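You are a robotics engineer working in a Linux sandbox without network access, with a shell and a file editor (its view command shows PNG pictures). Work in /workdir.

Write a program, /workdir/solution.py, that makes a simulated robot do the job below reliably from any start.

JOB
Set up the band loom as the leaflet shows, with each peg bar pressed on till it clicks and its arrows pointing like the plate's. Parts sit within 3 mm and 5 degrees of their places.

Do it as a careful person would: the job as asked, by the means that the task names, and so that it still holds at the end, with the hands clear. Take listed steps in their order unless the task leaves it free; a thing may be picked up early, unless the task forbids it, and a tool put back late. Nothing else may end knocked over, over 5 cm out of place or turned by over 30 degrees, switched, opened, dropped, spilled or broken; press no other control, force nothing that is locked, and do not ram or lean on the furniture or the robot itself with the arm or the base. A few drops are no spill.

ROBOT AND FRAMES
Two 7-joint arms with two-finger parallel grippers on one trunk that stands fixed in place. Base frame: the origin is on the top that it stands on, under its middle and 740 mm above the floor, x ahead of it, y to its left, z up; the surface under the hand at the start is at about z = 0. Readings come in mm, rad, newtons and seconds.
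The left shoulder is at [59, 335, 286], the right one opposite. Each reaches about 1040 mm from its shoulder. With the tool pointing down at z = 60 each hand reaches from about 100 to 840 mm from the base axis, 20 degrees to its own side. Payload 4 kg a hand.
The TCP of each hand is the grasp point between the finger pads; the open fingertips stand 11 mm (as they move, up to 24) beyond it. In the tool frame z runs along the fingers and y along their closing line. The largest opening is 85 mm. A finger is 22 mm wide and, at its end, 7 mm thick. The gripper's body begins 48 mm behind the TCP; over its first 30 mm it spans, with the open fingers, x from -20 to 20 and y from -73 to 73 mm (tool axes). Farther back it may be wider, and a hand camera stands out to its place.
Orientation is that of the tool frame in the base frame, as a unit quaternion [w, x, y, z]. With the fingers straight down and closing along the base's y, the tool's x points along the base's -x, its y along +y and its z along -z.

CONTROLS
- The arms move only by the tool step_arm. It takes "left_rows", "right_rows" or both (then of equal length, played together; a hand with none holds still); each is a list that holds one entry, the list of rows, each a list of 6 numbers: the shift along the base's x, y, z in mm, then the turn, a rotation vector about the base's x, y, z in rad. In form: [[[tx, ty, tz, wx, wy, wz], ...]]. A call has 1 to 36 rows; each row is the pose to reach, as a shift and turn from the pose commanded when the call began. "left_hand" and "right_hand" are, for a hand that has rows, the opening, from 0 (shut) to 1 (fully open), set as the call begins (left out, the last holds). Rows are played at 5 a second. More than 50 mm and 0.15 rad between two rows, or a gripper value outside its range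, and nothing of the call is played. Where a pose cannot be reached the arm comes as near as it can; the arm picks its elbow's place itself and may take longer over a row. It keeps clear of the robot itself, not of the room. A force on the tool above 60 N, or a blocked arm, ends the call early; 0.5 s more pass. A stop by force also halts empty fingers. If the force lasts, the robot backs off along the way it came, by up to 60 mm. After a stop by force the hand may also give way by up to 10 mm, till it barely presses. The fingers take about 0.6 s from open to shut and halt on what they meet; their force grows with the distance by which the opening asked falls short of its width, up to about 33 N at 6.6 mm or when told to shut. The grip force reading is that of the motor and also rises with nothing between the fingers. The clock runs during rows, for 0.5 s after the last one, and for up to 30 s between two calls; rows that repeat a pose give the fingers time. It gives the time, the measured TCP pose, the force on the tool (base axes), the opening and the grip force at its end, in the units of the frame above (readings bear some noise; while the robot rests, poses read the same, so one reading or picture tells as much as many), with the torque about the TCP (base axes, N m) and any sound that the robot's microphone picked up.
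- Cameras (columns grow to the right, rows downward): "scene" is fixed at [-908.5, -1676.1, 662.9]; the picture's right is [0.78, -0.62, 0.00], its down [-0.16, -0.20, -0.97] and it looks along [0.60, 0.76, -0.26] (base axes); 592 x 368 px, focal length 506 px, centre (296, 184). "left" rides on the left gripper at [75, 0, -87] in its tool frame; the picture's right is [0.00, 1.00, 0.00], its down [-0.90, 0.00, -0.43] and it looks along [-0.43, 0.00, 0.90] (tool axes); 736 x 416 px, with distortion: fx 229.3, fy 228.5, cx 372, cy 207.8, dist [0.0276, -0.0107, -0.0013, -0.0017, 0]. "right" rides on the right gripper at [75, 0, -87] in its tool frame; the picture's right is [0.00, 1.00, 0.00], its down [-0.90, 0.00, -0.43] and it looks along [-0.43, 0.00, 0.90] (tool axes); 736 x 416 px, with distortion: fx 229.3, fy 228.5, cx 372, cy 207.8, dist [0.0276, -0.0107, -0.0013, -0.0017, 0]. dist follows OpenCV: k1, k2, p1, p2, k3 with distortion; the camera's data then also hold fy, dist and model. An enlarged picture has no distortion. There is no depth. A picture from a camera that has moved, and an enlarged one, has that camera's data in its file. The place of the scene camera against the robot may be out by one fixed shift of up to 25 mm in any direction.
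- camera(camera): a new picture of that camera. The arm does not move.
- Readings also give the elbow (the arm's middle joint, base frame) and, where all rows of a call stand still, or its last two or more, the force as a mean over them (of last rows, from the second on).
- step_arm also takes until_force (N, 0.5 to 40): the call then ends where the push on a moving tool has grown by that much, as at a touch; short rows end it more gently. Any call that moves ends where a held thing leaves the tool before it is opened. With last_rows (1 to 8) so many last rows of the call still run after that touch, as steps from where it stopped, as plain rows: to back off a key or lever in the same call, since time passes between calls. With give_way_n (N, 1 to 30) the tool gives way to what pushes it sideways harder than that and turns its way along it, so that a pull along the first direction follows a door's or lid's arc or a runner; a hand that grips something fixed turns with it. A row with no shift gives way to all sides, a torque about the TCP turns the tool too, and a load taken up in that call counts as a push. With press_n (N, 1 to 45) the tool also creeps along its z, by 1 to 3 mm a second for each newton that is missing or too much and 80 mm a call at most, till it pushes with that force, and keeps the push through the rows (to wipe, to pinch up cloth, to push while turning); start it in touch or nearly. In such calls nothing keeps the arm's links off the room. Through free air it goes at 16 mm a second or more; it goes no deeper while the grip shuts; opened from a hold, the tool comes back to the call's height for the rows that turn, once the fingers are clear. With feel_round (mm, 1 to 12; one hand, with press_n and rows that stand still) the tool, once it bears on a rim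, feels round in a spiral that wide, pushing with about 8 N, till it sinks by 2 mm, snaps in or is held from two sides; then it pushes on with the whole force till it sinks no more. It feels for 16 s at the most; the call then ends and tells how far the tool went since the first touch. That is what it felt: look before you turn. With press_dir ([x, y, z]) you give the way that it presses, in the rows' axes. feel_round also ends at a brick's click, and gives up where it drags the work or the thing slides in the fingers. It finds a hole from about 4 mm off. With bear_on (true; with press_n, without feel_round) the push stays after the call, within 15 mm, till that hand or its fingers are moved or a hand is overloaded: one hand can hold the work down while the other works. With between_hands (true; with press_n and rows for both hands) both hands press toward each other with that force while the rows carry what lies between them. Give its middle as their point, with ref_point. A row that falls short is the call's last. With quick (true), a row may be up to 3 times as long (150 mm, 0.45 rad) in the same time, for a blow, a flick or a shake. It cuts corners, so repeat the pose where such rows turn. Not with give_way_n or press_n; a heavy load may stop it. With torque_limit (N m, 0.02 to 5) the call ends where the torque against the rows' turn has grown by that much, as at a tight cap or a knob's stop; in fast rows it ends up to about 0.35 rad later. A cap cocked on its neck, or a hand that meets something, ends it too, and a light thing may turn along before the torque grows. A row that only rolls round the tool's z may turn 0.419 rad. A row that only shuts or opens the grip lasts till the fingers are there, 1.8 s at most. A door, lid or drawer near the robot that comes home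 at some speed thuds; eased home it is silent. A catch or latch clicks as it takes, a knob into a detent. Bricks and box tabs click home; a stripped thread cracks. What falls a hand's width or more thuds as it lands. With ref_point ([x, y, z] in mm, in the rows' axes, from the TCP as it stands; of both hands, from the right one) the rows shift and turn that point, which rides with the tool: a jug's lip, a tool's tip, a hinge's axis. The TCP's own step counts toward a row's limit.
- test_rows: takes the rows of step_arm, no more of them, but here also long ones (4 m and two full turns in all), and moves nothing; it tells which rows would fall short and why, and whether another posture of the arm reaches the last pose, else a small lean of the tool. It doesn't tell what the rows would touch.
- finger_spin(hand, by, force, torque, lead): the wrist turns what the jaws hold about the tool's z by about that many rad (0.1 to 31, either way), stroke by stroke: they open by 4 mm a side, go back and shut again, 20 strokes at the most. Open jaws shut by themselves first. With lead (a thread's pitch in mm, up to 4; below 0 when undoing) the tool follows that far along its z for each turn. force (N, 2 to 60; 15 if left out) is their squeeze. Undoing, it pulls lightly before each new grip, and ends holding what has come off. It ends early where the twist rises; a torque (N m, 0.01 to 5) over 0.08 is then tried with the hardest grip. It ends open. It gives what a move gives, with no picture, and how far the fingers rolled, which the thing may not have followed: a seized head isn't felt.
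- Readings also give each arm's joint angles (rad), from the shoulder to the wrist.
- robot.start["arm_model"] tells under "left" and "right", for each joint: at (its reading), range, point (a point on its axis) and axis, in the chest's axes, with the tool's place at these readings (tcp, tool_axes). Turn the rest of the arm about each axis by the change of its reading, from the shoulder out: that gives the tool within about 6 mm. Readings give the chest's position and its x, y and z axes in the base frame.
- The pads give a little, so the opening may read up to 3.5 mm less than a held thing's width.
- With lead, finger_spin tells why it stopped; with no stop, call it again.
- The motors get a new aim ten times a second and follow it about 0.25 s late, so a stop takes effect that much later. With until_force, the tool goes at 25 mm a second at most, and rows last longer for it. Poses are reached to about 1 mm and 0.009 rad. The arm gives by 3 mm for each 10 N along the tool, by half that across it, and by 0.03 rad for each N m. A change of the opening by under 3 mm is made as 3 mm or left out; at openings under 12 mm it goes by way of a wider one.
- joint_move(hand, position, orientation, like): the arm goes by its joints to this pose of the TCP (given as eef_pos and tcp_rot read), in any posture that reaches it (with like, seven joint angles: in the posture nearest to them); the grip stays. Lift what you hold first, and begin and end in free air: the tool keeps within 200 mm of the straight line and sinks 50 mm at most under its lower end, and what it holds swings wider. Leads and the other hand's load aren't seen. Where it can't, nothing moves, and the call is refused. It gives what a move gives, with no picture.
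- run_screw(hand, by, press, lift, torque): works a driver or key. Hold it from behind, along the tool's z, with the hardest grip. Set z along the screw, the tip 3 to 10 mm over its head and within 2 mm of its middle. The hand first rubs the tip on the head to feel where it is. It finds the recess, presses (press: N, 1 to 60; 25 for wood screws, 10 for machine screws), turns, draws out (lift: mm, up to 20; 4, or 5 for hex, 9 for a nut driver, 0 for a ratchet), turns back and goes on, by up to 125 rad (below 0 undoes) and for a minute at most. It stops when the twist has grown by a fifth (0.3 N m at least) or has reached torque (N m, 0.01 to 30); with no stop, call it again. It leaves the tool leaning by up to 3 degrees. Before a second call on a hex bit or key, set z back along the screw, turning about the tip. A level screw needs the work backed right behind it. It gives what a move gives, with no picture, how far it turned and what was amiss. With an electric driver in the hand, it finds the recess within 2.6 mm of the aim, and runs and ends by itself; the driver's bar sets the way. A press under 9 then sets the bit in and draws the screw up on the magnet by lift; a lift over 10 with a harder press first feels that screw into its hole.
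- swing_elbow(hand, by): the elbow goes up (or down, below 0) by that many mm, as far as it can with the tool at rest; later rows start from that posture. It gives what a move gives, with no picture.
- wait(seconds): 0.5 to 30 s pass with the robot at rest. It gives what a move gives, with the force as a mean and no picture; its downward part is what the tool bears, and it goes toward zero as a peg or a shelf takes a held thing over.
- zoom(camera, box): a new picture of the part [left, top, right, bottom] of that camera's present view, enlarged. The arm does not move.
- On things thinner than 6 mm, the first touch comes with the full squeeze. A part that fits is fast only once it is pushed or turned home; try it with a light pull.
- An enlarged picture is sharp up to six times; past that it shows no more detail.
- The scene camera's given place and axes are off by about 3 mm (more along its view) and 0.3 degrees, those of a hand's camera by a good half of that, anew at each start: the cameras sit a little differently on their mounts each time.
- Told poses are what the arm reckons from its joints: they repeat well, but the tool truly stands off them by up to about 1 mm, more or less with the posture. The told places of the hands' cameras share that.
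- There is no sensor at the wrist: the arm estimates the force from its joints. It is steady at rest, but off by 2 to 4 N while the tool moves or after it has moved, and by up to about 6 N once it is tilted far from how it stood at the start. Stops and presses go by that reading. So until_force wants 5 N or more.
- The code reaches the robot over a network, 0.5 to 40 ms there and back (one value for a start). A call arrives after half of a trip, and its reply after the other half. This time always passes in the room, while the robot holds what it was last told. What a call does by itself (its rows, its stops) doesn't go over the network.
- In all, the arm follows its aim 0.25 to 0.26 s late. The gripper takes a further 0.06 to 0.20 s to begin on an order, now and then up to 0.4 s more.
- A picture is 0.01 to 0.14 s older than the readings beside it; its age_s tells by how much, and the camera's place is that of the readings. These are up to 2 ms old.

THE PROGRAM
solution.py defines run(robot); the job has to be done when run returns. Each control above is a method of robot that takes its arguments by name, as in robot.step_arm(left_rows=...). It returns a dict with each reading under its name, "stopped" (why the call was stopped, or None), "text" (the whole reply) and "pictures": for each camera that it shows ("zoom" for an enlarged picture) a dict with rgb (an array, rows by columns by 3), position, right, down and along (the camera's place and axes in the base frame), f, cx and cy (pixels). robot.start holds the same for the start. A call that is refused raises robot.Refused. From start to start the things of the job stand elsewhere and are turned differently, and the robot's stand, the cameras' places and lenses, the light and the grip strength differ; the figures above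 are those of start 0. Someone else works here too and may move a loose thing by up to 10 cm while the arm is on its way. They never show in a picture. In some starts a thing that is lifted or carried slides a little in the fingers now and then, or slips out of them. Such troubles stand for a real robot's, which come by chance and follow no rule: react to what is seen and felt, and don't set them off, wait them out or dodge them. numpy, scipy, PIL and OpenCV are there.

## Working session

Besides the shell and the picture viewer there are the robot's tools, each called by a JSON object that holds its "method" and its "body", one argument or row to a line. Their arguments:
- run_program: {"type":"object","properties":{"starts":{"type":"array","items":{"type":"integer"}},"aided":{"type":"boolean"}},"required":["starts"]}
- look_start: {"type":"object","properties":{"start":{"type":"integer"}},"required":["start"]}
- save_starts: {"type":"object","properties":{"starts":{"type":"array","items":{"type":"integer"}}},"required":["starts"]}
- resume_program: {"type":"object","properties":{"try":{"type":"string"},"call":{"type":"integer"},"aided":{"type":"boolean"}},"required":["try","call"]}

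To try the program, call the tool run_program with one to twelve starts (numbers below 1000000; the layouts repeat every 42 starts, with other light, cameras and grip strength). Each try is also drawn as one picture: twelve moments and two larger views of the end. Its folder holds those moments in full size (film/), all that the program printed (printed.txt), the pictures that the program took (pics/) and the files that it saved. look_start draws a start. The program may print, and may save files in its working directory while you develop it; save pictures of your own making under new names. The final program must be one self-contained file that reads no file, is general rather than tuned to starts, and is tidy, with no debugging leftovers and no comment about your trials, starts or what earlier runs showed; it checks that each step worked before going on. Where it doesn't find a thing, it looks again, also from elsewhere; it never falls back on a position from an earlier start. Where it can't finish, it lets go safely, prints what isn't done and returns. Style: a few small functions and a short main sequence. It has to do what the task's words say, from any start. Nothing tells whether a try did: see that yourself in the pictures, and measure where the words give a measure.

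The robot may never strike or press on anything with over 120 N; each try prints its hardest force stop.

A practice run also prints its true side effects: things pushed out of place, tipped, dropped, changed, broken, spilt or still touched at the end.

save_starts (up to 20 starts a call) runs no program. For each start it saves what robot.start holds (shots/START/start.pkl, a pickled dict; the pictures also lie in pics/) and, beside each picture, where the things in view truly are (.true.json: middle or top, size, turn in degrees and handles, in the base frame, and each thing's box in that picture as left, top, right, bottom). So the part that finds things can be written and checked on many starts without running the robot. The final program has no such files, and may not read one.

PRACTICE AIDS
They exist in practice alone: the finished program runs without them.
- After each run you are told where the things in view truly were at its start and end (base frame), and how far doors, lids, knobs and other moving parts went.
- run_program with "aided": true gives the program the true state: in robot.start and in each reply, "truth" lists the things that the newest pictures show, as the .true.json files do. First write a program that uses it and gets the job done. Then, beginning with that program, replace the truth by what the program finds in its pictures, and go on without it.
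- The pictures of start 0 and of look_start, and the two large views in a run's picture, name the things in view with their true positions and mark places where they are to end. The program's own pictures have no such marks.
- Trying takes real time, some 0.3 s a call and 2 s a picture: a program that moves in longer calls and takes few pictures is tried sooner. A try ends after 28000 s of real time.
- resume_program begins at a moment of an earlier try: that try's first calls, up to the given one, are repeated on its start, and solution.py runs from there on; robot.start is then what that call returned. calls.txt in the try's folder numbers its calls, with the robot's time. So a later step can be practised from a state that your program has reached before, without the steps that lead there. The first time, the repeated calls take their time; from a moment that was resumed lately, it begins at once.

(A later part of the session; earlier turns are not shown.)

```bash
cd /workdir && ls && cat build.sh && wc -l src/*.py && cat src/00_head.py src/10_kit.py
```

```text
__pycache__
base.py
build.sh
dev.py
kin.py
lib.py
mont.py
ortho.py
pics
runs
shots
solution.py
src
start0
t.py
t_plan.py
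truth.py
v
x_survey.py
#!/bin/bash
cd /workdir
cat src/*.py "$@" > solution.py && python3 -m py_compile solution.py && wc -l solution.py
   74 src/00_head.py
   95 src/10_kit.py
  232 src/15_vision.py
  137 src/20_kin.py
   98 src/25_room.py
  129 src/30_arm.py
   46 src/40_table.py
  192 src/50_plan.py
 1003 total
"""Sets up the band loom as its leaflet shows: 15 peg bars, then the hook and the two cups.

Lengths are in mm. Poses are 4x4 matrices in the base frame.
"""
import itertools
from collections import Counter
from dataclasses import dataclass, field
from functools import cached_property, lru_cache

import cv2
import numpy as np
from scipy.spatial.transform import Rotation

cv2.setNumThreads(1)


# ---------------------------------------------------------------- poses

def spin(axis, angles):
    """Rotation matrices about a coordinate axis (0, 1, 2), for angles in rad."""
    c, s = np.cos(angles), np.sin(angles)
    i, j = (axis + 1) % 3, (axis + 2) % 3
    R = np.zeros(np.shape(angles) + (3, 3))
    R[..., axis, axis] = 1
    R[..., i, i], R[..., i, j], R[..., j, i], R[..., j, j] = c, -s, s, c
    return R


def pose(x=0.0, y=0.0, z=0.0, yaw=0.0, pitch=0.0, roll=0.0):
    """A shift followed by turns (degrees) about z, y and x."""
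    T = np.eye(4)
    T[:3, :3] = spin(2, np.radians(yaw)) @ spin(1, np.radians(pitch)) @ spin(0, np.radians(roll))
    T[:3, 3] = x, y, z
    return T


def twist(v):
    """The pose of a shift v[:3] and a rotation vector v[3:]."""
    T = np.eye(4)
    T[:3, :3] = cv2.Rodrigues(np.array(v[3:], float))[0]
    T[:3, 3] = v[:3]
    return T


def shifted(T, by):
    T = T.copy()
    T[..., :3, 3] += by
    return T


def apply(T, points):
    return points @ np.swapaxes(T[..., :3, :3], -1, -2) + T[..., None, :3, 3]


def change(A, B):
    """Shift and rotation vector, in base axes, that lead from A to B."""
    turn = Rotation.from_matrix(B[:3, :3] @ A[:3, :3].T).as_rotvec()
    return np.r_[B[:3, 3] - A[:3, 3], turn]


def gap(A, B):
    """Distance (mm) and angle (degrees) between two poses."""
    d = change(A, B)
    return np.linalg.norm(d[:3]), np.degrees(np.linalg.norm(d[3:]))


inv, norm = np.linalg.inv, np.linalg.norm
UP = np.array([0.0, 0.0, 1.0])
DOWN = pose(roll=180)       # fingers down, camera on the +x side


class Setback(Exception):
    """A step did not work; the job goes on with a fresh look."""


# ---------------------------------------------------------------- the kit
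# Shapes are lists of convex solids. Each thing's z points up from its underside; its x points
# along the arrows (plate, bars), toward the shaft (hook) or toward the dovetail (cups).

def prism(outline, *levels):
    return np.array([(x, y, z) for x, y in outline for z in levels], float)


def mirrored(outline):
    return list(outline) + [(x, -y) for x, y in outline]


def arc(x, y, radius, start=0, end=330):
    angles = np.radians(np.arange(start, end + 1, 30))
    return list(zip(x + radius * np.cos(angles), y + radius * np.sin(angles)))


def cuboid(x, y, z):
    return np.array(list(itertools.product(x, y, z)), float)


def bar_shape(pegs):
    end = 10 * pegs - 0.5
    solids = [prism(mirrored([(-end, 8), (end - 4, 8), (end, 4)]), 0, 9)]
    for x in 20 * np.arange(pegs) - 10 * (pegs - 1):
        for rings in (((9, 5), (11.3, 4.2), (14, 2.9)), ((14, 2.9), (24.3, 2.9)), ((24.5, 4.2), (25.7, 4.1))):
            solids.append(np.vstack([prism(arc(x, 0, r, 30), z) for z, r in rings]))
    return solids


def cup_shape():
    return [prism(mirrored(arc(16.3, 21.3, 5.6, 0, 90) + arc(-16.3, 21.3, 5.6, 90, 180)), 0, 26),
            prism(mirrored([(21, 7.8), (32, 13.2)]), 0, 13)]


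def handle_shape():
    return [np.vstack([prism(mirrored([(-43, 5.9), (43, 5.9)]), 2, 11), prism(mirrored([(-43, 4), (43, 4)]), 0, 13),
                       prism(mirrored([(-44.8, 4), (44.8, 4)]), 2, 11)])]


def plate_shape():
    far = arc(118, 89, 6, 0, 90) + arc(-118, 89, 6, 90, 180) + [(x, NOTCH_Y + 14.1) for x in (-124, 124)]
    near = arc(118, -89, 6, 270, 360) + arc(-118, -89, 6, 180, 270) + [(x, NOTCH_Y - 14.1) for x in (-124, 124)]
    lip = np.array([(114, 14.1), (124, 9.3), (124, 16), (114, 16)])
    lips = [lip * (sx, sy) + (0, NOTCH_Y) for sx in (1, -1) for sy in (1, -1)]
    middle = [(x, y) for x in (-114, 114) for y in (-10, 35)]
    return [prism(outline, 0, PLATE_TOP) for outline in [middle, far, near] + lips]


def pad_shape():
    """The open finger pads in the tool frame, as the hand's camera sees them."""
    return [cuboid((-10.55, 8.4), (s * 42.6, s * 49.6), (-19, 11.3)) for s in (1, -1)]


def hand_shape(opening):
    """What the hand hides from its camera, in the tool frame."""
    tip, half = fingertip(opening), opening / 2
    finger = [cuboid((-11, 11), (half + 0.5, half + 14), (tip - 45, tip + 1)),
              np.vstack([cuboid((-16, 16), (half + 1, half + 28), (tip - 42,)), cuboid((-22, 22), (10, 75), (-70,))])]
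    return finger + [solid * (1, -1, 1) for solid in finger] + [cuboid((-35, 35), (-45, 45), (-62, -75))]


PLATE_TOP, NOTCH_Y, HOOK_Y = 8.0, 13.0, -81.0
ARROW = [prism(mirrored(outline), PLATE_TOP) + (0, HOOK_Y, 0) for outline in ([(58, 4), (91, 4)], [(90, 10), (112, 0)])]
PEGS = {"green": 2, "purple": 3, "pink": 4}
SHAPES = {colour: bar_shape(pegs) for colour, pegs in PEGS.items()}
SHAPES.update(blue=cup_shape(), yellow=cup_shape(), orange=handle_shape(), plate=plate_shape())
LYING = [pose(z=8, roll=roll) @ pose(z=-13) for roll in (90, -90)]
RESTS = {colour: [pose()] + LYING if colour in PEGS else [pose()] for colour in SHAPES}    # ways to lie still
CORNERS = {colour: np.vstack(shape) for colour, shape in SHAPES.items()}


def slot_rows(*rows):
    """The colour and place on the plate of each bar in these (y, colours) rows."""
    slots = []
    for y, colours in rows:
        lengths = np.array([20 * PEGS[colour] for colour in colours])
        middles = lengths.cumsum() - lengths / 2 - lengths.sum() / 2
        slots += [Slot(colour, pose(x, y, PLATE_TOP)) for colour, x in zip(colours, middles)]
    return slots


@dataclass(eq=False)
class Slot:
    colour: str
    place: np.ndarray       # in the plate's frame


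OUTER, INNER, MIDDLE = ("green", "pink", "green"), ("purple",) * 3, ("pink", "green", "pink")
LEAFLET = [slot_rows((77, OUTER), (45, INNER), (13, MIDDLE)),
           slot_rows((-19, INNER), (-51, OUTER)),
           [Slot("orange", pose(-53, HOOK_Y, 11)), Slot("blue", pose(146.6, NOTCH_Y, yaw=180)),
            Slot("yellow", pose(-146.6, NOTCH_Y))]]
STOCK = Counter(slot.colour for step in LEAFLET for slot in step)
```

```bash
cd /workdir && cat src/15_vision.py src/20_kin.py
```

```text
# ---------------------------------------------------------------- pictures

# Tints are (log red/green, log blue/green), counted from the tint of the table's wood.
TINTS = {"wood": (0, 0), "paper": (-0.07, 0.17), "plate": (-0.11, 0.41), "green": (-0.6, 0.07),
         "purple": (0.11, 0.7), "pink": (0.42, 0.55), "blue": (-0.6, 0.78), "yellow": (0.15, -0.95),
         "orange": (0.42, -0.6), "teal": (-0.95, 0.33)}
NAMES, TINT_TABLE = list(TINTS), np.array(list(TINTS.values()), np.float32)
WOOD, PAPER, PLATE = 0, 1, 2
GLOSSY_BELOW = {"plate": 7.9, "blue": 12.9, "yellow": 12.9}   # lower down, their walls mirror the table
ON_TABLE = (30, 30, 0.01, 1e-4, 1e-4, 0.5)      # how far a fit may shift (mm) and turn (rad) a thing
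FREE = (5, 5, 5, 0.1, 0.1, 0.1)


def sample(image, uv):
    uv = uv.astype(np.float32)
    return cv2.remap(image, uv[..., 0], uv[..., 1], cv2.INTER_LINEAR)


def raw_tint(rgb):
    logs = np.log(rgb + 4.0, dtype=np.float32)
    return logs[..., ::2] - logs[..., 1:2]


def wood_tint(rgb):
    """The tint of the table in a camera that looks down at it."""
    pixels = rgb[:200:3, 150:-150:3].reshape(-1, 3)
    tints = raw_tint(pixels[(pixels[:, 1] > 50) & (pixels[:, 0] < 250)])
    tints = tints[(np.abs(tints - (0.155, -0.32)) < (0.1, 0.12)).all(1)]
    wood = np.percentile(tints, 35, axis=0)
    for _ in range(3):
        wood = np.median(tints[norm(tints - wood, axis=1) < 0.06], 0)
    return wood.astype(np.float32)


class Shot:
    """A picture without distortion, and the camera that took it."""

    def __init__(self, picture, wood=None, mount=np.eye(4)):
        told = pose(*picture["position"])
        told[:3, :3] = Rotation.from_matrix(np.c_[picture["right"], picture["down"], picture["along"]]).as_matrix()
        self.camera = told @ mount
        self.wood = wood_tint(picture["rgb"]) if wood is None else wood
        self.f, self.centre = picture["f"], np.array([picture["cx"], picture["cy"]]) - 0.5
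        rgb = np.ascontiguousarray(picture["rgb"])
        if "dist" in picture:
            K = np.array([[self.f, 0, self.centre[0]], [0, picture["fy"], self.centre[1]], [0, 0, 1]])
            square = np.array([[self.f, 0, self.centre[0]], [0, self.f, self.centre[1]], [0, 0, 1]])
            rgb = cv2.undistort(rgb, K, np.array(picture["dist"], float), None, square)
        self.rgb = rgb.astype(np.float32)
        self.hidden = np.pad(rgb[1:-1, 1:-1].max(2) == 0, 1, constant_values=True).astype(np.uint8)

    def project(self, points):
        local = (points - self.camera[:3, 3]) @ self.camera[:3, :3]
        return local[..., :2] / np.maximum(local[..., 2:], 10) * self.f + self.centre

    def locate(self, uv, z):
        """The points at height z that these pixels show."""
        rays = np.concatenate([(uv - self.centre) / self.f, np.ones_like(uv[..., :1])], -1) @ self.camera[:3, :3].T
        return self.camera[:3, 3] + rays * (z - self.camera[2, 3]) / np.minimum(rays[..., 2:], -0.05)

    def draw(self, shape, T, mask=None):
        mask = np.zeros_like(self.hidden) if mask is None else mask
        for solid in shape:
            corners = np.round(16 * self.project(apply(T, solid))).astype(np.int32)
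            cv2.fillConvexPoly(mask, cv2.convexHull(corners), 1, shift=4)
        return mask

    def distances(self, rgb):
        tint = raw_tint(rgb) - self.wood
        return np.stack([np.hypot(1.7 * (tint[..., 0] - a), tint[..., 1] - b) for a, b in TINT_TABLE])

    @cached_property
    def labels(self):
        return self.distances(self.rgb).argmin(0)

    def likeness(self, rgb, colour):
        """How far the pixels of some lines have a colour, from 0 to 1."""
        if colour == "dark":
            grey = rgb.mean(2)
            low, high = grey.min(1, keepdims=True), grey.max(1, keepdims=True)
            return (high - grey) / np.maximum(high - low, high / 2 + 1)
        d = self.distances(rgb)
        own, other = d[NAMES.index(colour)], np.delete(d, NAMES.index(colour), 0).min(0)
        return np.clip(0.5 + 4 * (other - own), 0, 1)

    def outline(self, shape, T, spacing):
        """Points along the visible outline of a shape, with their outward normals in the picture."""
        points, normals, hulls = [], [], []
        for solid in shape:
            corners = apply(T, solid)
            uv = self.project(corners)
            a = cv2.convexHull(uv.astype(np.float32), returnPoints=False)[:, 0]
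            b = np.roll(a, -1)
            lengths = norm(uv[b] - uv[a], axis=1) + 1e-6
            outward = (uv[b] - uv[a])[:, ::-1] * (1, -1) / lengths[:, None]
            ends = lengths.cumsum()
            along = np.arange(spacing / 2, ends[-1], max(spacing, ends[-1] / 300))
            k = np.searchsorted(ends, along)
            points.append(corners[b[k]] + ((ends[k] - along) / lengths[k])[:, None] * (corners[a[k]] - corners[b[k]]))
            normals.append(outward[k])
            hulls.append((outward.T, (outward * uv[a]).sum(1)))
        points, normals = np.vstack(points), np.vstack(normals)
        outside = self.project(points) + np.array([0.1, 3])[:, None, None] * normals
        seen = sample(1 - self.hidden, outside).all(0)
        for outward, limit in hulls:
            seen &= (outside @ outward > limit).any(2).all(0)
        return points[seen], normals[seen]

    def edges(self, uv, normals, colour, reach):
        """How far along each normal the colour really ends, and how clear that edge is."""
        t = np.arange(-reach - 4, reach + 5)
        rgb = sample(self.rgb, uv[:, None] + t[:, None] * normals[:, None])
        like = self.likeness(rgb, colour)
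        drop = (like[:, 1:-7] + like[:, 2:-6] - like[:, 6:-2] - like[:, 7:-1]) / 2
        sharp = (like[:, 3:-5] - like[:, 5:-3]) / 2
        best = (drop + sharp - 0.3 * np.abs(t[4:-4]) / reach).argmax(1)
        rows = np.arange(len(uv))
        window = rgb[rows[:, None], best[:, None] + np.arange(9)]
        inner, outer = window[:, :2].mean(1), window[:, 7:].mean(1)
        foreign = outer - inner
        if colour != "dark":        # leave out what shading alone could make of the inner colour
            foreign -= inner * ((foreign * inner).sum(1) / ((inner ** 2).sum(1) + 1e-6))[:, None]
        contrast = norm(foreign, axis=1) + 1e-6
        share = 1 - np.einsum("nkc,nc->nk", window[:, 2:7] - inner[:, None], foreign) / contrast[:, None] ** 2
        offset = t[4:-4][best] - 2.5 + np.clip(share, -0.1, 1.1).sum(1)
        return offset, (drop[rows, best] > 0.45) * np.minimum(contrast / 20, 1)

    def fit(self, shape, colour, T, freedom=ON_TABLE, reaches=(8, 5, 3, 3), axes=np.eye(3)):
        """Moves a shape till its outline lies on the edges of a colour; also tells the share that does."""
        start, spread, agreed = T, np.r_[freedom, 0.5], 0.0
        middle = shape[0].mean(0)
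        for reach in reaches:
            points, normals = self.outline(shape, T, 3.0)
            sure = (points - T[:3, 3]) @ T[:3, 2] > GLOSSY_BELOW.get(colour, -np.inf)
            points, normals = points[sure], normals[sure]
            if len(points) < 12:
                return T, 0.0
            uv, pivot = self.project(points), apply(T, middle[None])[0]
            offset, weight = self.edges(uv, normals, colour, reach)
            depth = (points - self.camera[:3, 3]) @ self.camera[:3, 2]
            slope = np.c_[normals * self.f, -((uv - self.centre) * normals).sum(1)] / depth[:, None]
            slope = slope @ self.camera[:3, :3].T
            J = np.c_[slope @ axes, np.cross(points - pivot, slope) @ axes, np.ones(len(uv))] * spread
            gone = change(start @ pose(*middle), T @ pose(*middle)).reshape(2, 3) @ axes
            prior, step = np.r_[gone.ravel(), 0] / spread, np.zeros(7)
            for scale in (reach, reach / 2, reach / 5):
                w = weight / (1 + ((offset - J @ step) / scale) ** 2) ** 2
                step = np.linalg.solve(J.T @ (w[:, None] * J) + np.eye(7), J.T @ (w * offset) - prior)
            agreed = np.mean((weight > 0) & (np.abs(offset - J @ step) < 1))
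            shift, turn = (step * spread)[:6].reshape(2, 3) @ axes.T
            T = pose(*pivot + shift) @ twist(np.r_[0, 0, 0, turn]) @ pose(*-pivot) @ T
            self.debug = uv, normals, offset, weight, offset - J @ step, step[6] * 0.5
        return T, agreed


# ---------------------------------------------------------------- finding things

@dataclass(eq=False)
class Part:
    colour: str
    pose: np.ndarray
    score: float = 1.0      # how well it matched its picture
    grain: float = 9.0      # mm per pixel there
    failed: list = field(default_factory=list)      # tool poses from which taking it went wrong

    @property
    def centre(self):
        corners = CORNERS[self.colour]
        return apply(self.pose, (corners.min(0) + corners.max(0))[None] / 2)[0]


def blobs(shot, colour):
    """Masks and contours of the patches of a colour that are about as large as its thing."""
    own = ((shot.labels == NAMES.index(colour)) & (shot.hidden == 0)).astype(np.uint8)
    length = np.ptp(CORNERS[colour][:, 0])
    for contour in cv2.findContours(own, cv2.RETR_EXTERNAL, cv2.CHAIN_APPROX_NONE)[0]:
        rim = shot.locate(contour[:, 0].astype(float), 10)[:, :2].astype(np.float32)
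        if len(rim) > 20 and 0.5 * length < 2 * cv2.minEnclosingCircle(rim)[1] < 1.4 * length + 50:
            blob = cv2.drawContours(np.zeros_like(own), [contour], 0, 1, -1)
            ring = cv2.dilate(blob, np.ones((11, 11))) > cv2.dilate(blob, np.ones((7, 7)))
            if own[blob > 0].mean() > 0.4 and np.mean(shot.labels[ring] == WOOD) > 0.3:
                yield blob, contour[:, 0].astype(float)


def overlap(shot, colour, T, blob):
    drawn = shot.draw(SHAPES[colour], T)
    return cv2.countNonZero(drawn & blob) / max(cv2.countNonZero(drawn | blob), 1)


def guesses(shot, colour, contour):
    """Resting poses whose outlines have about the extent of a contour, in every direction."""
    angles = np.radians(np.arange(0, 360, 15))
    rays = np.array([np.cos(angles), np.sin(angles)])
    middle = (contour.min(0) + contour.max(0)) / 2
    turns = np.array([pose(*shot.locate(middle, 10)[:2], yaw=yaw) for yaw in range(0, 360, 10)])
    found = []
    for rest in RESTS[colour]:
        misfit = (contour @ rays).max(0) - (shot.project(apply(turns @ rest, CORNERS[colour])) @ rays).max(1)
        shift = misfit @ rays.T / 12
        cost = (misfit - shift @ rays).std(1)
        for k in np.flatnonzero((cost < np.roll(cost, 1)) & (cost <= np.roll(cost, -1))):
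            found.append((cost[k], shifted(turns[k] @ rest, shot.locate(middle + shift[k], 10) - shot.locate(middle, 10))))
    found.sort(key=lambda guess: guess[0])
    return [T for cost, T in found[:6] if cost < 2 * found[0][0] + 0.5]


def shaft_contrast(shot, T):
    """How much a thin line ahead of the hook's handle stands out from its sides."""
    line = np.array([[(x, y, 6.5) for x in range(52, 90, 2)] for y in (-7, 0, 7)], float)
    tint = raw_tint(sample(shot.rgb, shot.project(apply(T, line))))[..., 1]
    return np.median(tint[1] - np.maximum(tint[0], tint[2]))


def identify(shot, colour, blob, contour):
    """The resting pose that explains a blob best."""
    grain = norm(shot.locate(contour[0], 10) - shot.camera[:3, 3]) / shot.f
    reach = int(2 + 4 / grain)
    fits = [shot.fit(SHAPES[colour], colour, T, reaches=(reach, reach // 2 + 1, 3))[0]
            for T in guesses(shot, colour, contour)]
    best = max(fits, key=lambda T: overlap(shot, colour, T, blob))
    if colour == "orange":
        best = max((best, best @ pose(yaw=180)), key=lambda T: shaft_contrast(shot, T))
    return Part(colour, best, overlap(shot, colour, best, blob), grain)


def find_parts(shot):
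    """The parts that lie on the table, wholly in view."""
    border = cv2.dilate(shot.hidden, np.ones((5, 5)))
    found = [identify(shot, colour, blob, contour) for colour in STOCK for blob, contour in blobs(shot, colour)
             if not (blob & border).any()]
    return [part for part in found if part.score > 0.75]

# ---------------------------------------------------------------- the robot's shape

UPPER_ARM, FOREARM, HAND = 420.8, 314.4, 309.5
SHOULDER = {"left": np.array([60.0, 330, 286]), "right": np.array([60.0, -330, 286])}
JOINT_SIGN = {"left": np.array([-1, 1, 1, 1, 1, 1, 1]), "right": np.array([1, 1, -1, 1, -1, 1, -1])}
JOINT_LOW = np.array([-2.2, -0.7, -1.7, 0.35, -2.5, 0.3, -2.93])
JOINT_HIGH = np.array([2.2, 1.7, 1.7, 2.43, 2.5, 1.95, 2.93])
SWINGS = (0.0, -0.5, 0.5, -1.0, 1.0)    # choices of the third joint, which swings the elbow
FLANGE = np.diag([-1.0, -1, 1])
CAMERA_AT = np.array([75.0, 0, -87])


def forward(side, q):
    """Tool poses and elbow places for rows of joint angles."""
    upper = spin(2, q[:, 0]) @ spin(1, q[:, 1])
    fore = upper @ spin(2, q[:, 2]) @ spin(1, q[:, 3])
    R = fore @ spin(2, q[:, 4]) @ spin(1, q[:, 5]) @ spin(2, q[:, 6]) @ FLANGE
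    elbow = SHOULDER[side] + UPPER_ARM * upper[:, :, 2]
    T = np.tile(np.eye(4), (len(q), 1, 1))
    T[:, :3, :3], T[:, :3, 3] = R, elbow + FOREARM * fore[:, :, 2] + HAND * R[:, :, 2]
    return T, elbow


def inverse(side, T, swing):
    """Joint angles for tool poses and elbow swings; NaN where out of reach."""
    w = T[..., :3, 3] - HAND * T[..., :3, 2] - SHOULDER[side]
    with np.errstate(invalid="ignore"):
        q4 = np.arccos(((w ** 2).sum(-1) - UPPER_ARM ** 2 - FOREARM ** 2) / (2 * UPPER_ARM * FOREARM))
        q3, q4 = np.broadcast_arrays(swing, q4)
        out, aside = FOREARM * np.sin(q4) * np.cos(q3), FOREARM * np.sin(q4) * np.sin(q3)
        ahead = np.sqrt(w[..., 0] ** 2 + w[..., 1] ** 2 - aside ** 2)
        q1 = np.arctan2(w[..., 1], w[..., 0]) - np.arctan2(aside, ahead)
        q2 = np.arctan2(ahead, w[..., 2]) - np.arctan2(out, UPPER_ARM + FOREARM * np.cos(q4))
        fore = spin(2, q1) @ spin(1, q2) @ spin(2, q3) @ spin(1, q4)
        M = np.swapaxes(fore, -1, -2) @ T[..., :3, :3] @ FLANGE
        return np.stack([q1, q2, q3, q4, np.arctan2(M[..., 1, 2], M[..., 0, 2]), np.arccos(M[..., 2, 2]),
                         np.arctan2(M[..., 2, 1], -M[..., 2, 0])], -1)


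def within_limits(q):
    return ((q > JOINT_LOW) & (q < JOINT_HIGH)).all(-1)


def predict(side, q, poses):
    """The joint path of step_arm along tool poses: it always takes the smallest joint step."""
    path = [q]
    for goal in poses:
        for _ in range(2):
            T = forward(side, q + np.vstack([np.zeros(7), 1e-4 * np.eye(7)]))[0]
            moves = np.concatenate([T[1:], goal[None]])
            turns = moves[:, :3, :3] @ T[0, :3, :3].T
            d = np.c_[(moves - T[0])[:, :3, 3] / 1000, (turns - turns.transpose(0, 2, 1))[:, [2, 0, 1], [1, 2, 0]] / 2]
            J = d[:7].T / 1e-4
            q = q + J.T @ np.linalg.solve(J @ J.T + 1e-5 * np.eye(6), d[7])
        path.append(q)


def fingertip(opening):
    """How far the fingertips stand beyond the TCP."""
    return np.sqrt(57.15 ** 2 - (opening / 2 - 5) ** 2) - 32.2


def hand_balls(opening):
    """Balls (x, y, z, radius with margin) that wrap the hand, in the tool frame."""
    tip, half = fingertip(opening), opening / 2
    finger = [(x, half + 3.5, tip - 3.5, 3.5) for x in (-7.5, 0, 7.5)]
    finger += [(x, half + 6, tip - back, 7.5) for x in (-4, 4) for back in (14, 24, 34)]
    finger += [(x, y, z, 17) for x in (-5, 5) for y, z in ((half + 16, tip - 54), (half / 2 + 38, -56))]
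    finger += [(0, 58, -78, 21), (-47, 8, -84, 18), (-47, 8, -104, 18), (82, 6, -97, 26), (58, 26, -147, 26)]
    body = [(0, 0, -74, 30), (55, 0, -115, 18)] + [(0, 0, -z, 48) for z in (120, 155, 190, 230, 270)]
    return np.array(finger + [(x, -y, z, r) for x, y, z, r in finger] + body + [(0, 0, -HAND, 62)])


def robot_balls(side, q, hand):
    """Centres and radii of the balls round an arm and its hand, for rows of joint angles."""
    T, elbow = forward(side, q)
    wrist = T[:, :3, 3] - HAND * T[:, :3, 2]
    links = [SHOULDER[side] + t * (elbow - SHOULDER[side]) for t in (0.5, 0.67, 0.84, 1)]
    links += [elbow + t * (wrist - elbow) for t in (0.2, 0.4, 0.6, 0.8)]
    centres = np.concatenate([apply(T, hand[:, :3]), np.stack(links, 1)], 1)
    return centres, np.r_[hand[:, 3], 80, 80, 85, 90, 80, 65, 62, 62]


def block(T, half, radius=0.0):
    """An obstacle: a box with these half sizes, grown by a radius."""
    return np.r_[T[:3, :3].ravel(), T[:3, 3] @ T[:3, :3], half, radius]


def rod(a, b, radius):
    a, b = np.array(a, float), np.array(b, float)
    d = b - a
    T = pose(*(a + b) / 2, yaw=np.degrees(np.arctan2(d[1], d[0])), pitch=-np.degrees(np.arcsin(d[2] / norm(d))))
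    return block(T, (norm(d) / 2, 0, 0), radius)


def clearance(centres, radii, blocks):
    """The least distance between each set of balls and the obstacles."""
    B = np.array(blocks, np.float32)
    axes = B[:, :9].reshape(-1, 3, 3).transpose(1, 2, 0).reshape(3, -1)
    local = (centres.astype(np.float32) @ axes).reshape(centres.shape[:2] + (3, len(B)))
    out = np.abs(local - B[:, 9:12].T) - B[:, 12:15].T
    distance = np.sqrt((np.maximum(out, 0) ** 2).sum(2)) + np.minimum(out.max(2), 0) - B[:, 15]
    return (distance.min(2) - radii).min(1)


TRUNK = [rod((0, 0, -40), (0, 0, 15), 64), block(pose(-22, 0, 87), (102, 25, 18), 10),
         rod((0, 0, 100), (-165, 0, 720), 35), rod((-165, 0, 720), (-110, 0, 830), 70)]
TRUNK += [rod((60, y, 0), (60, y, 200), 54) for y in (330, -330)]
TRUNK += [rod((60, y, 230), (60, y, 300), 68) for y in (330, -330)]
TABLE = block(pose(z=-50), (3000, 3000, 49))

COLUMNS = [prism(arc(60, y, 52), 0, 330) for y in (330, -330)] + [prism(arc(0, 0, 58), 0, 50), cuboid((-125, 85), (-30, 30), (60, 110))]


def part_blocks(colour, T):
    """A part as obstacles: its body, and its pegs, dovetail or shaft."""
    shape = SHAPES[colour]
    rest = np.vstack(shape[1:]) if shape[1:] else cuboid((45, 99), (-2, 8), (4, 9))
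    return [block(T @ pose(*(solid.min(0) + solid.max(0)) / 2), np.ptp(solid, axis=0) / 2) for solid in (shape[0], rest)]


def plate_blocks(T):
    """The plate as obstacles: its slab, and the hook's cradles."""
    cradles = [block(T @ pose(x, HOOK_Y, 11), (half, 12, 11)) for x, half in ((-94, 10), (-18, 3))]
    return [block(T @ pose(z=PLATE_TOP / 2), (124, 95, PLATE_TOP / 2))] + cradles


def load_balls(colour, in_hand):
    """Balls round a part that the hand carries."""
    body = SHAPES[colour][0]
    (back, _, low), (front, half, high) = body.min(0), body.max(0)
    xs = np.linspace(back + 6, 95 if colour == "orange" else front, 6)
    balls = [(x, y, (low + high) / 2, 8) for x in xs for y in {8 - half, half - 8}]
    balls += [(x, 0, 22, 5) for x in xs if colour in PEGS]
    return np.c_[apply(in_hand, np.array(balls)[:, :3]), np.array(balls)[:, 3]]
```

```bash
cd /workdir && cat src/25_room.py src/30_arm.py src/40_table.py
```

```text
# ---------------------------------------------------------------- the room, from wide pictures

CELL = 5
GRID = np.stack(np.meshgrid(np.arange(-100.0, 1000, CELL), np.arange(-1100.0, 1100, CELL), 0, indexing="ij"), -1)[:, :, 0]


@lru_cache(16)
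def from_above(shot):
    """A picture's colours and labels (-1 where unseen) on a grid over the table."""
    uv = shot.project(GRID)
    rgb = sample(shot.rgb, uv)
    return rgb, np.where(sample(1 - shot.hidden, uv) > 0, shot.distances(rgb).argmin(0), -1)


def morph(mask, operation, rows, columns):
    return cv2.morphologyEx(mask.astype(np.uint8), operation, np.ones((rows, columns), np.uint8)) > 0


def patches(mask):
    """The grid points of each connected patch."""
    count, index = cv2.connectedComponents(mask.astype(np.uint8))
    return [GRID[index == k][:, :2].astype(np.float32) for k in range(1, count)]


def find_wall(shots, axis):
    """Where the table ends along x or y: at the farthest long dark line with paler paint behind it."""
    junction = np.zeros(GRID.shape[:2], bool)
    for shot in shots:
        rgb, labels = from_above(shot)
        blue, light = raw_tint(rgb)[..., 1] - shot.wood[1], np.log(rgb[..., 1] + 4)
        blue_before, blue_behind, light_before, light_behind, label_before, label_behind = (
            np.roll(image, cells, axis) for image in (blue, light, labels) for cells in (4, -3))
        junction |= ((label_before == WOOD) & (label_behind >= 0) & (blue_behind - blue_before > 0.06)
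                     & ((light_before + light_behind) / 2 - light > 0.12))
    length = morph(junction, cv2.MORPH_DILATE, 2 - axis, 1 + axis).sum(1 - axis) * CELL
    places = GRID[:, 0, 0] if axis == 0 else GRID[0, :, 1]
    long = places[(length >= min(300, 0.8 * length[places > 400].max())) & (places > 400)]
    return long[-1] - 3 * CELL


def find_leaflets(shots, back_wall):
    """Obstacles for the leaflets, which lean back from a long white edge on the table."""
    front = np.zeros(GRID.shape[:2], bool)
    for shot in shots:
        labels = from_above(shot)[1]
        covered = sum(np.roll(labels != WOOD, -cells, 0) for cells in range(16)) >= 14
        front |= (labels == PAPER) & (np.roll(labels, -1, 0) == PAPER) & (np.roll(labels, 1, 0) == WOOD) & covered
    front = morph(morph(front & (GRID[..., 0] > 300), cv2.MORPH_DILATE, 3, 1), cv2.MORPH_OPEN, 1, 15)
    leaflets = []
    for edge in patches(morph(front, cv2.MORPH_CLOSE, 1, 21)):
        slope, x = np.polyfit(edge[:, 1], edge[:, 0], 1)
        left = edge[:, 1].max()
        right = min(edge[:, 1].min(), left - 420)
        y = (left + right) / 2
        if edge[:, 0].mean() < back_wall - 60 and np.ptp(edge[:, 1]) > 100:
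            sheet = pose(x + slope * y - CELL / 2, y, yaw=-np.degrees(np.arctan(slope)), pitch=30)
            leaflets.append(block(sheet @ pose(100, 0, 135), (100, (left - right) / 2 + 8, 185)))
    return leaflets


def find_plate(shots):
    """The pose of the plate, or None."""
    views = np.array([from_above(shot)[1] for shot in shots])
    best, most = None, 0.5
    for points in patches((views == PLATE).any(0) & ~(views == WOOD).any(0)):
        (x, y), size, yaw = cv2.minAreaRect(points)
        if np.abs(np.sort(size) - (190, 248)).max() > 30:
            continue
        ends = [pose(x, y, yaw=yaw + turn + 90 * (size[0] < size[1])) for turn in (0, 180)]
        arrow = max(ends, key=lambda T: sum(np.sum(shot.labels[shot.draw(ARROW, T) > shot.hidden] == PAPER) for shot in shots))
        for shot in shots:
            T, agreed = shot.fit(SHAPES["plate"], "plate", arrow)
            agreed *= np.mean(sample(1 - shot.hidden, shot.project(apply(T, CORNERS["plate"]))[None])) ** 0.5
            if agreed > most:
                best, most = T, agreed
    return best


def find_clutter(shots, known):
    """Obstacles, strip by strip, for whatever stands on the table besides the known obstacles."""
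    seen, bare = np.zeros((2,) + GRID.shape[:2], bool)
    for shot in shots:
        rgb, labels = from_above(shot)
        grey = rgb[..., 1].astype(np.uint8)
        near = (labels >= 0) & (norm(GRID - shot.camera[:3, 3], axis=2) < 620) & (GRID[..., 0] > 100)
        seen |= near
        bare |= near & (labels == WOOD) & (grey > 0.75 * cv2.medianBlur(grey, 15))
    away = np.zeros(GRID.shape[:2])
    away[seen & ~bare] = clearance(GRID[seen & ~bare][:, None] + 10 * UP, 0, known)
    index = cv2.connectedComponents((away > 10).astype(np.uint8))[1]
    clutter = np.isin(index, np.flatnonzero(np.bincount(index[away > 28], minlength=1) >= 6))
    strip = np.arange(len(GRID))[:, None] // 6
    blocks = []
    for k in np.unique(strip[clutter.any(1)]):
        for points in patches(morph(clutter & (strip == k), cv2.MORPH_CLOSE, 7, 9)):
            blocks.append(block(pose(*(points.min(0) + points.max(0)) / 2), (*np.ptp(points, axis=0) / 2, 55), 5))
    return blocks

# ---------------------------------------------------------------- moving an arm

class Arm:
    """One arm with its gripper and camera."""

    def __init__(self, robot, side):
        self.robot, self.side = robot, side
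        self.read(robot.start)
        self.aim = self.tool        # the pose last commanded, from which rows count
        self.first = Shot(robot.start["pictures"][side], np.zeros(2))
        self.eye = inv(self.tool) @ self.first.camera
        self.mount, self.wood = np.eye(4), None
        self.load, self.in_hand = None, None    # the part in the fingers and its pose in the tool frame

    def read(self, reply):
        w, x, y, z = reply[self.side + "_tcp_rot"]
        self.tool = pose(*reply[self.side + "_eef_pos"])
        self.tool[:3, :3] = Rotation.from_quat([x, y, z, w]).as_matrix()
        self.joints = JOINT_SIGN[self.side] * reply[self.side + "_joint angles"]
        self.opening = reply[self.side + "_grip_width"]
        self.push = reply[self.side + "_wrist_force"][2]
        self.reply = reply
        return reply

    def posture(self):
        """The joint angles of the simple arm model at the present tool pose."""
        q = inverse(self.side, self.tool, self.joints[2])
        return q if np.abs(q - self.joints).max() < 0.3 else self.joints

    def play(self, poses, opening=None, **options):
        """Moves through tool poses; tells why the arm stopped early, if it did."""
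        if opening is not None:
            options[self.side + "_hand"] = float(np.clip(opening / 85, 0, 1))
        for first in range(0, len(poses), 36):
            rows = poses[first:first + 36]
            options[self.side + "_rows"] = [[change(self.aim, T).tolist() for T in rows]]
            stopped = self.read(self.robot.step_arm(**options))["stopped"]
            far, turn = gap(self.tool, rows[-1])
            self.aim = self.tool if stopped or "press_n" in options or far > 3 or turn > 1.5 else rows[-1]
            if stopped:
                return stopped
        return None

    def line(self, goal, opening=None, step=40.0, **options):
        return self.play(straight(self.aim, goal, step), opening, **options)

    def grip(self, opening):
        """Sets the fingers, with the tool at rest."""
        return self.play([self.aim] * 2, opening)

    def set_joints(self, q, goal):
        x, y, z, w = Rotation.from_matrix(goal[:3, :3]).as_quat().tolist()
        try:
            self.read(self.robot.joint_move(hand=self.side, position=goal[:3, 3].tolist(), orientation=[w, x, y, z],
                                            like=(JOINT_SIGN[self.side] * q).tolist()))
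        except self.robot.Refused as refusal:
            return str(refusal)
        self.aim = self.tool
        return self.reply["stopped"]

    def follow(self, way, is_clear, then=(), opening=None):
        """Moves along a joint path, by rows if the elbow will behave and else by joint moves."""
        poses = forward(self.side, way)[0]
        rows, last = [], self.aim
        for T, following in zip(poses, poses[1:]):
            far, turn = gap(last, following)
            if far > 47 or turn > 8.2:
                rows.append(last := T)
        rows.append(poses[-1])
        likely = predict(self.side, way[0], rows + list(then))
        smooth = np.abs(np.diff(likely[:len(rows) + 1], axis=0)).max() < 0.4
        if smooth and is_clear(likely[:len(rows) + 1], likely[len(rows):]):
            return self.play(rows, opening)
        covered = np.r_[0, np.abs(np.diff(way, axis=0)).max(1).cumsum()]
        legs = int(covered[-1] / 0.8) + 1
        for k in range(1, legs + 1):
            i = np.abs(covered - covered[-1] * k / legs).argmin()
            if stopped := self.set_joints(way[i], poses[i]):
                return stopped
        return self.play([poses[-1]], opening)

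    def look(self, at=None, span=75.0):
        """A wide picture, or an enlarged one that shows at least this span round a point."""
        if at is None:
            picture = self.read(self.robot.camera(camera=self.side))["pictures"][self.side]
        else:
            size = np.array(self.first.hidden.shape[::-1])
            local = apply(inv(self.tool @ self.eye), at[None])[0]
            half = size / size[1] * np.clip(span * self.first.f / local[2], 40, size[1] / 2)
            middle = np.clip(local[:2] / local[2] * self.first.f + self.first.centre, half, size - half)
            box = np.r_[middle - half, middle + half].round().astype(int).tolist()
            picture = self.read(self.robot.zoom(camera=self.side, box=box))["pictures"]["zoom"]
        if self.wood is None:
            self.calibrate(Shot(picture))
        shot = Shot(picture, self.wood, self.mount)
        shot.draw(hand_shape(self.opening), self.tool, shot.hidden)
        shot.draw(COLUMNS, np.eye(4), shot.hidden)
        return shot

    def calibrate(self, shot):
        """Learns the table's tint, and from the open finger pads where the camera truly sits."""
        outer = [cuboid((4, 14), (s * 47.6, s * 72), (-50, 17)) for s in (1, -1)]
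        roots = [cuboid((-15, 15), (s * 39, s * 72), (-50, -18)) for s in (1, -1)]
        shot.draw(outer + roots, self.tool, shot.hidden)
        pads, agreed = shot.fit(pad_shape(), "dark", self.tool, (5, 5, 5, 1e-4, 1e-4, 1e-4), (10, 6, 4, 3, 3))
        if agreed > 0.6:
            self.mount = inv(shot.camera) @ shifted(shot.camera, (self.tool - pads)[:3, 3])
            self.wood = shot.wood

    def blocks(self, q):
        """This arm as an obstacle to the other one."""
        (T,), (elbow,) = forward(self.side, q[None])
        wrist = T[:3, 3] - HAND * T[:3, 2]
        return [rod(SHOULDER[self.side], elbow, 75), rod(elbow, wrist, 65), rod(wrist, T[:3, 3], 60),
                block(T @ pose(20, 0, -70), (80, 75, 95), 15)]


def straight(start, goal, step=40.0):
    """Poses along the straight way to a goal, close enough together for rows."""
    d = change(start, goal)
    n = int(max(norm(d[:3]) / step, norm(d[3:]) / 0.13)) + 1
    return [twist(np.r_[start[:3, 3], 0, 0, 0] + d * k / n) @ shifted(start, -start[:3, 3]) for k in range(1, n + 1)]


def joint_line(*postures):
    legs = [np.linspace(a, b, int(np.abs(b - a).max() / 0.012) + 2)[1:] for a, b in zip(postures, postures[1:])]
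    return np.vstack([postures[0]] + legs)


# ---------------------------------------------------------------- what is where

class Table:
    """All that is known about the things on the table."""

    def __init__(self):
        self.room, self.clutter = [], []    # obstacles
        self.left_wall = None
        self.plate = None
        self.loose = []
        self.filled = []                    # slots that hold their part

    def obstacles(self, but=None):
        blocks = TRUNK + [TABLE] + self.room + self.clutter
        blocks += [b for part in self.loose if part is not but for b in part_blocks(part.colour, part.pose)]
        if self.plate is not None:
            blocks += plate_blocks(self.plate)
            blocks += [b for slot in self.filled for b in part_blocks(slot.colour, self.plate @ slot.place)]
        return blocks

    def missing(self):
        return STOCK - Counter(thing.colour for thing in self.loose + self.filled)

    def near(self, colour, place, within):
        """The loose part of a colour that lies nearest to a place."""
        parts = [part for part in self.loose if part.colour == colour and norm(part.centre - place) < within]
        return min(parts, key=lambda part: norm(part.centre - place), default=None)

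    def note(self, shot):
        """Takes in the loose parts that a picture shows, and forgets those that it shows to be gone."""
        for slot in self.filled:
            shot.draw(SHAPES[slot.colour], self.plate @ slot.place, shot.hidden)
        seen = []
        for found in find_parts(shot):
            part = self.near(found.colour, found.centre, 22)
            if part is None:
                self.loose.append(part := found)
            elif found.grain < max(1.2 * part.grain, 0.5):
                part.pose, part.score, part.grain = found.pose, found.score, found.grain
            seen.append(part)
        for part in [part for part in self.loose if part not in seen]:
            there = shot.draw(SHAPES[part.colour], part.pose) > 0
            if there.sum() > 200 and np.mean((shot.labels[there] == WOOD) & (shot.hidden[there] == 0)) > 0.7:
                self.loose.remove(part)
        return seen
```

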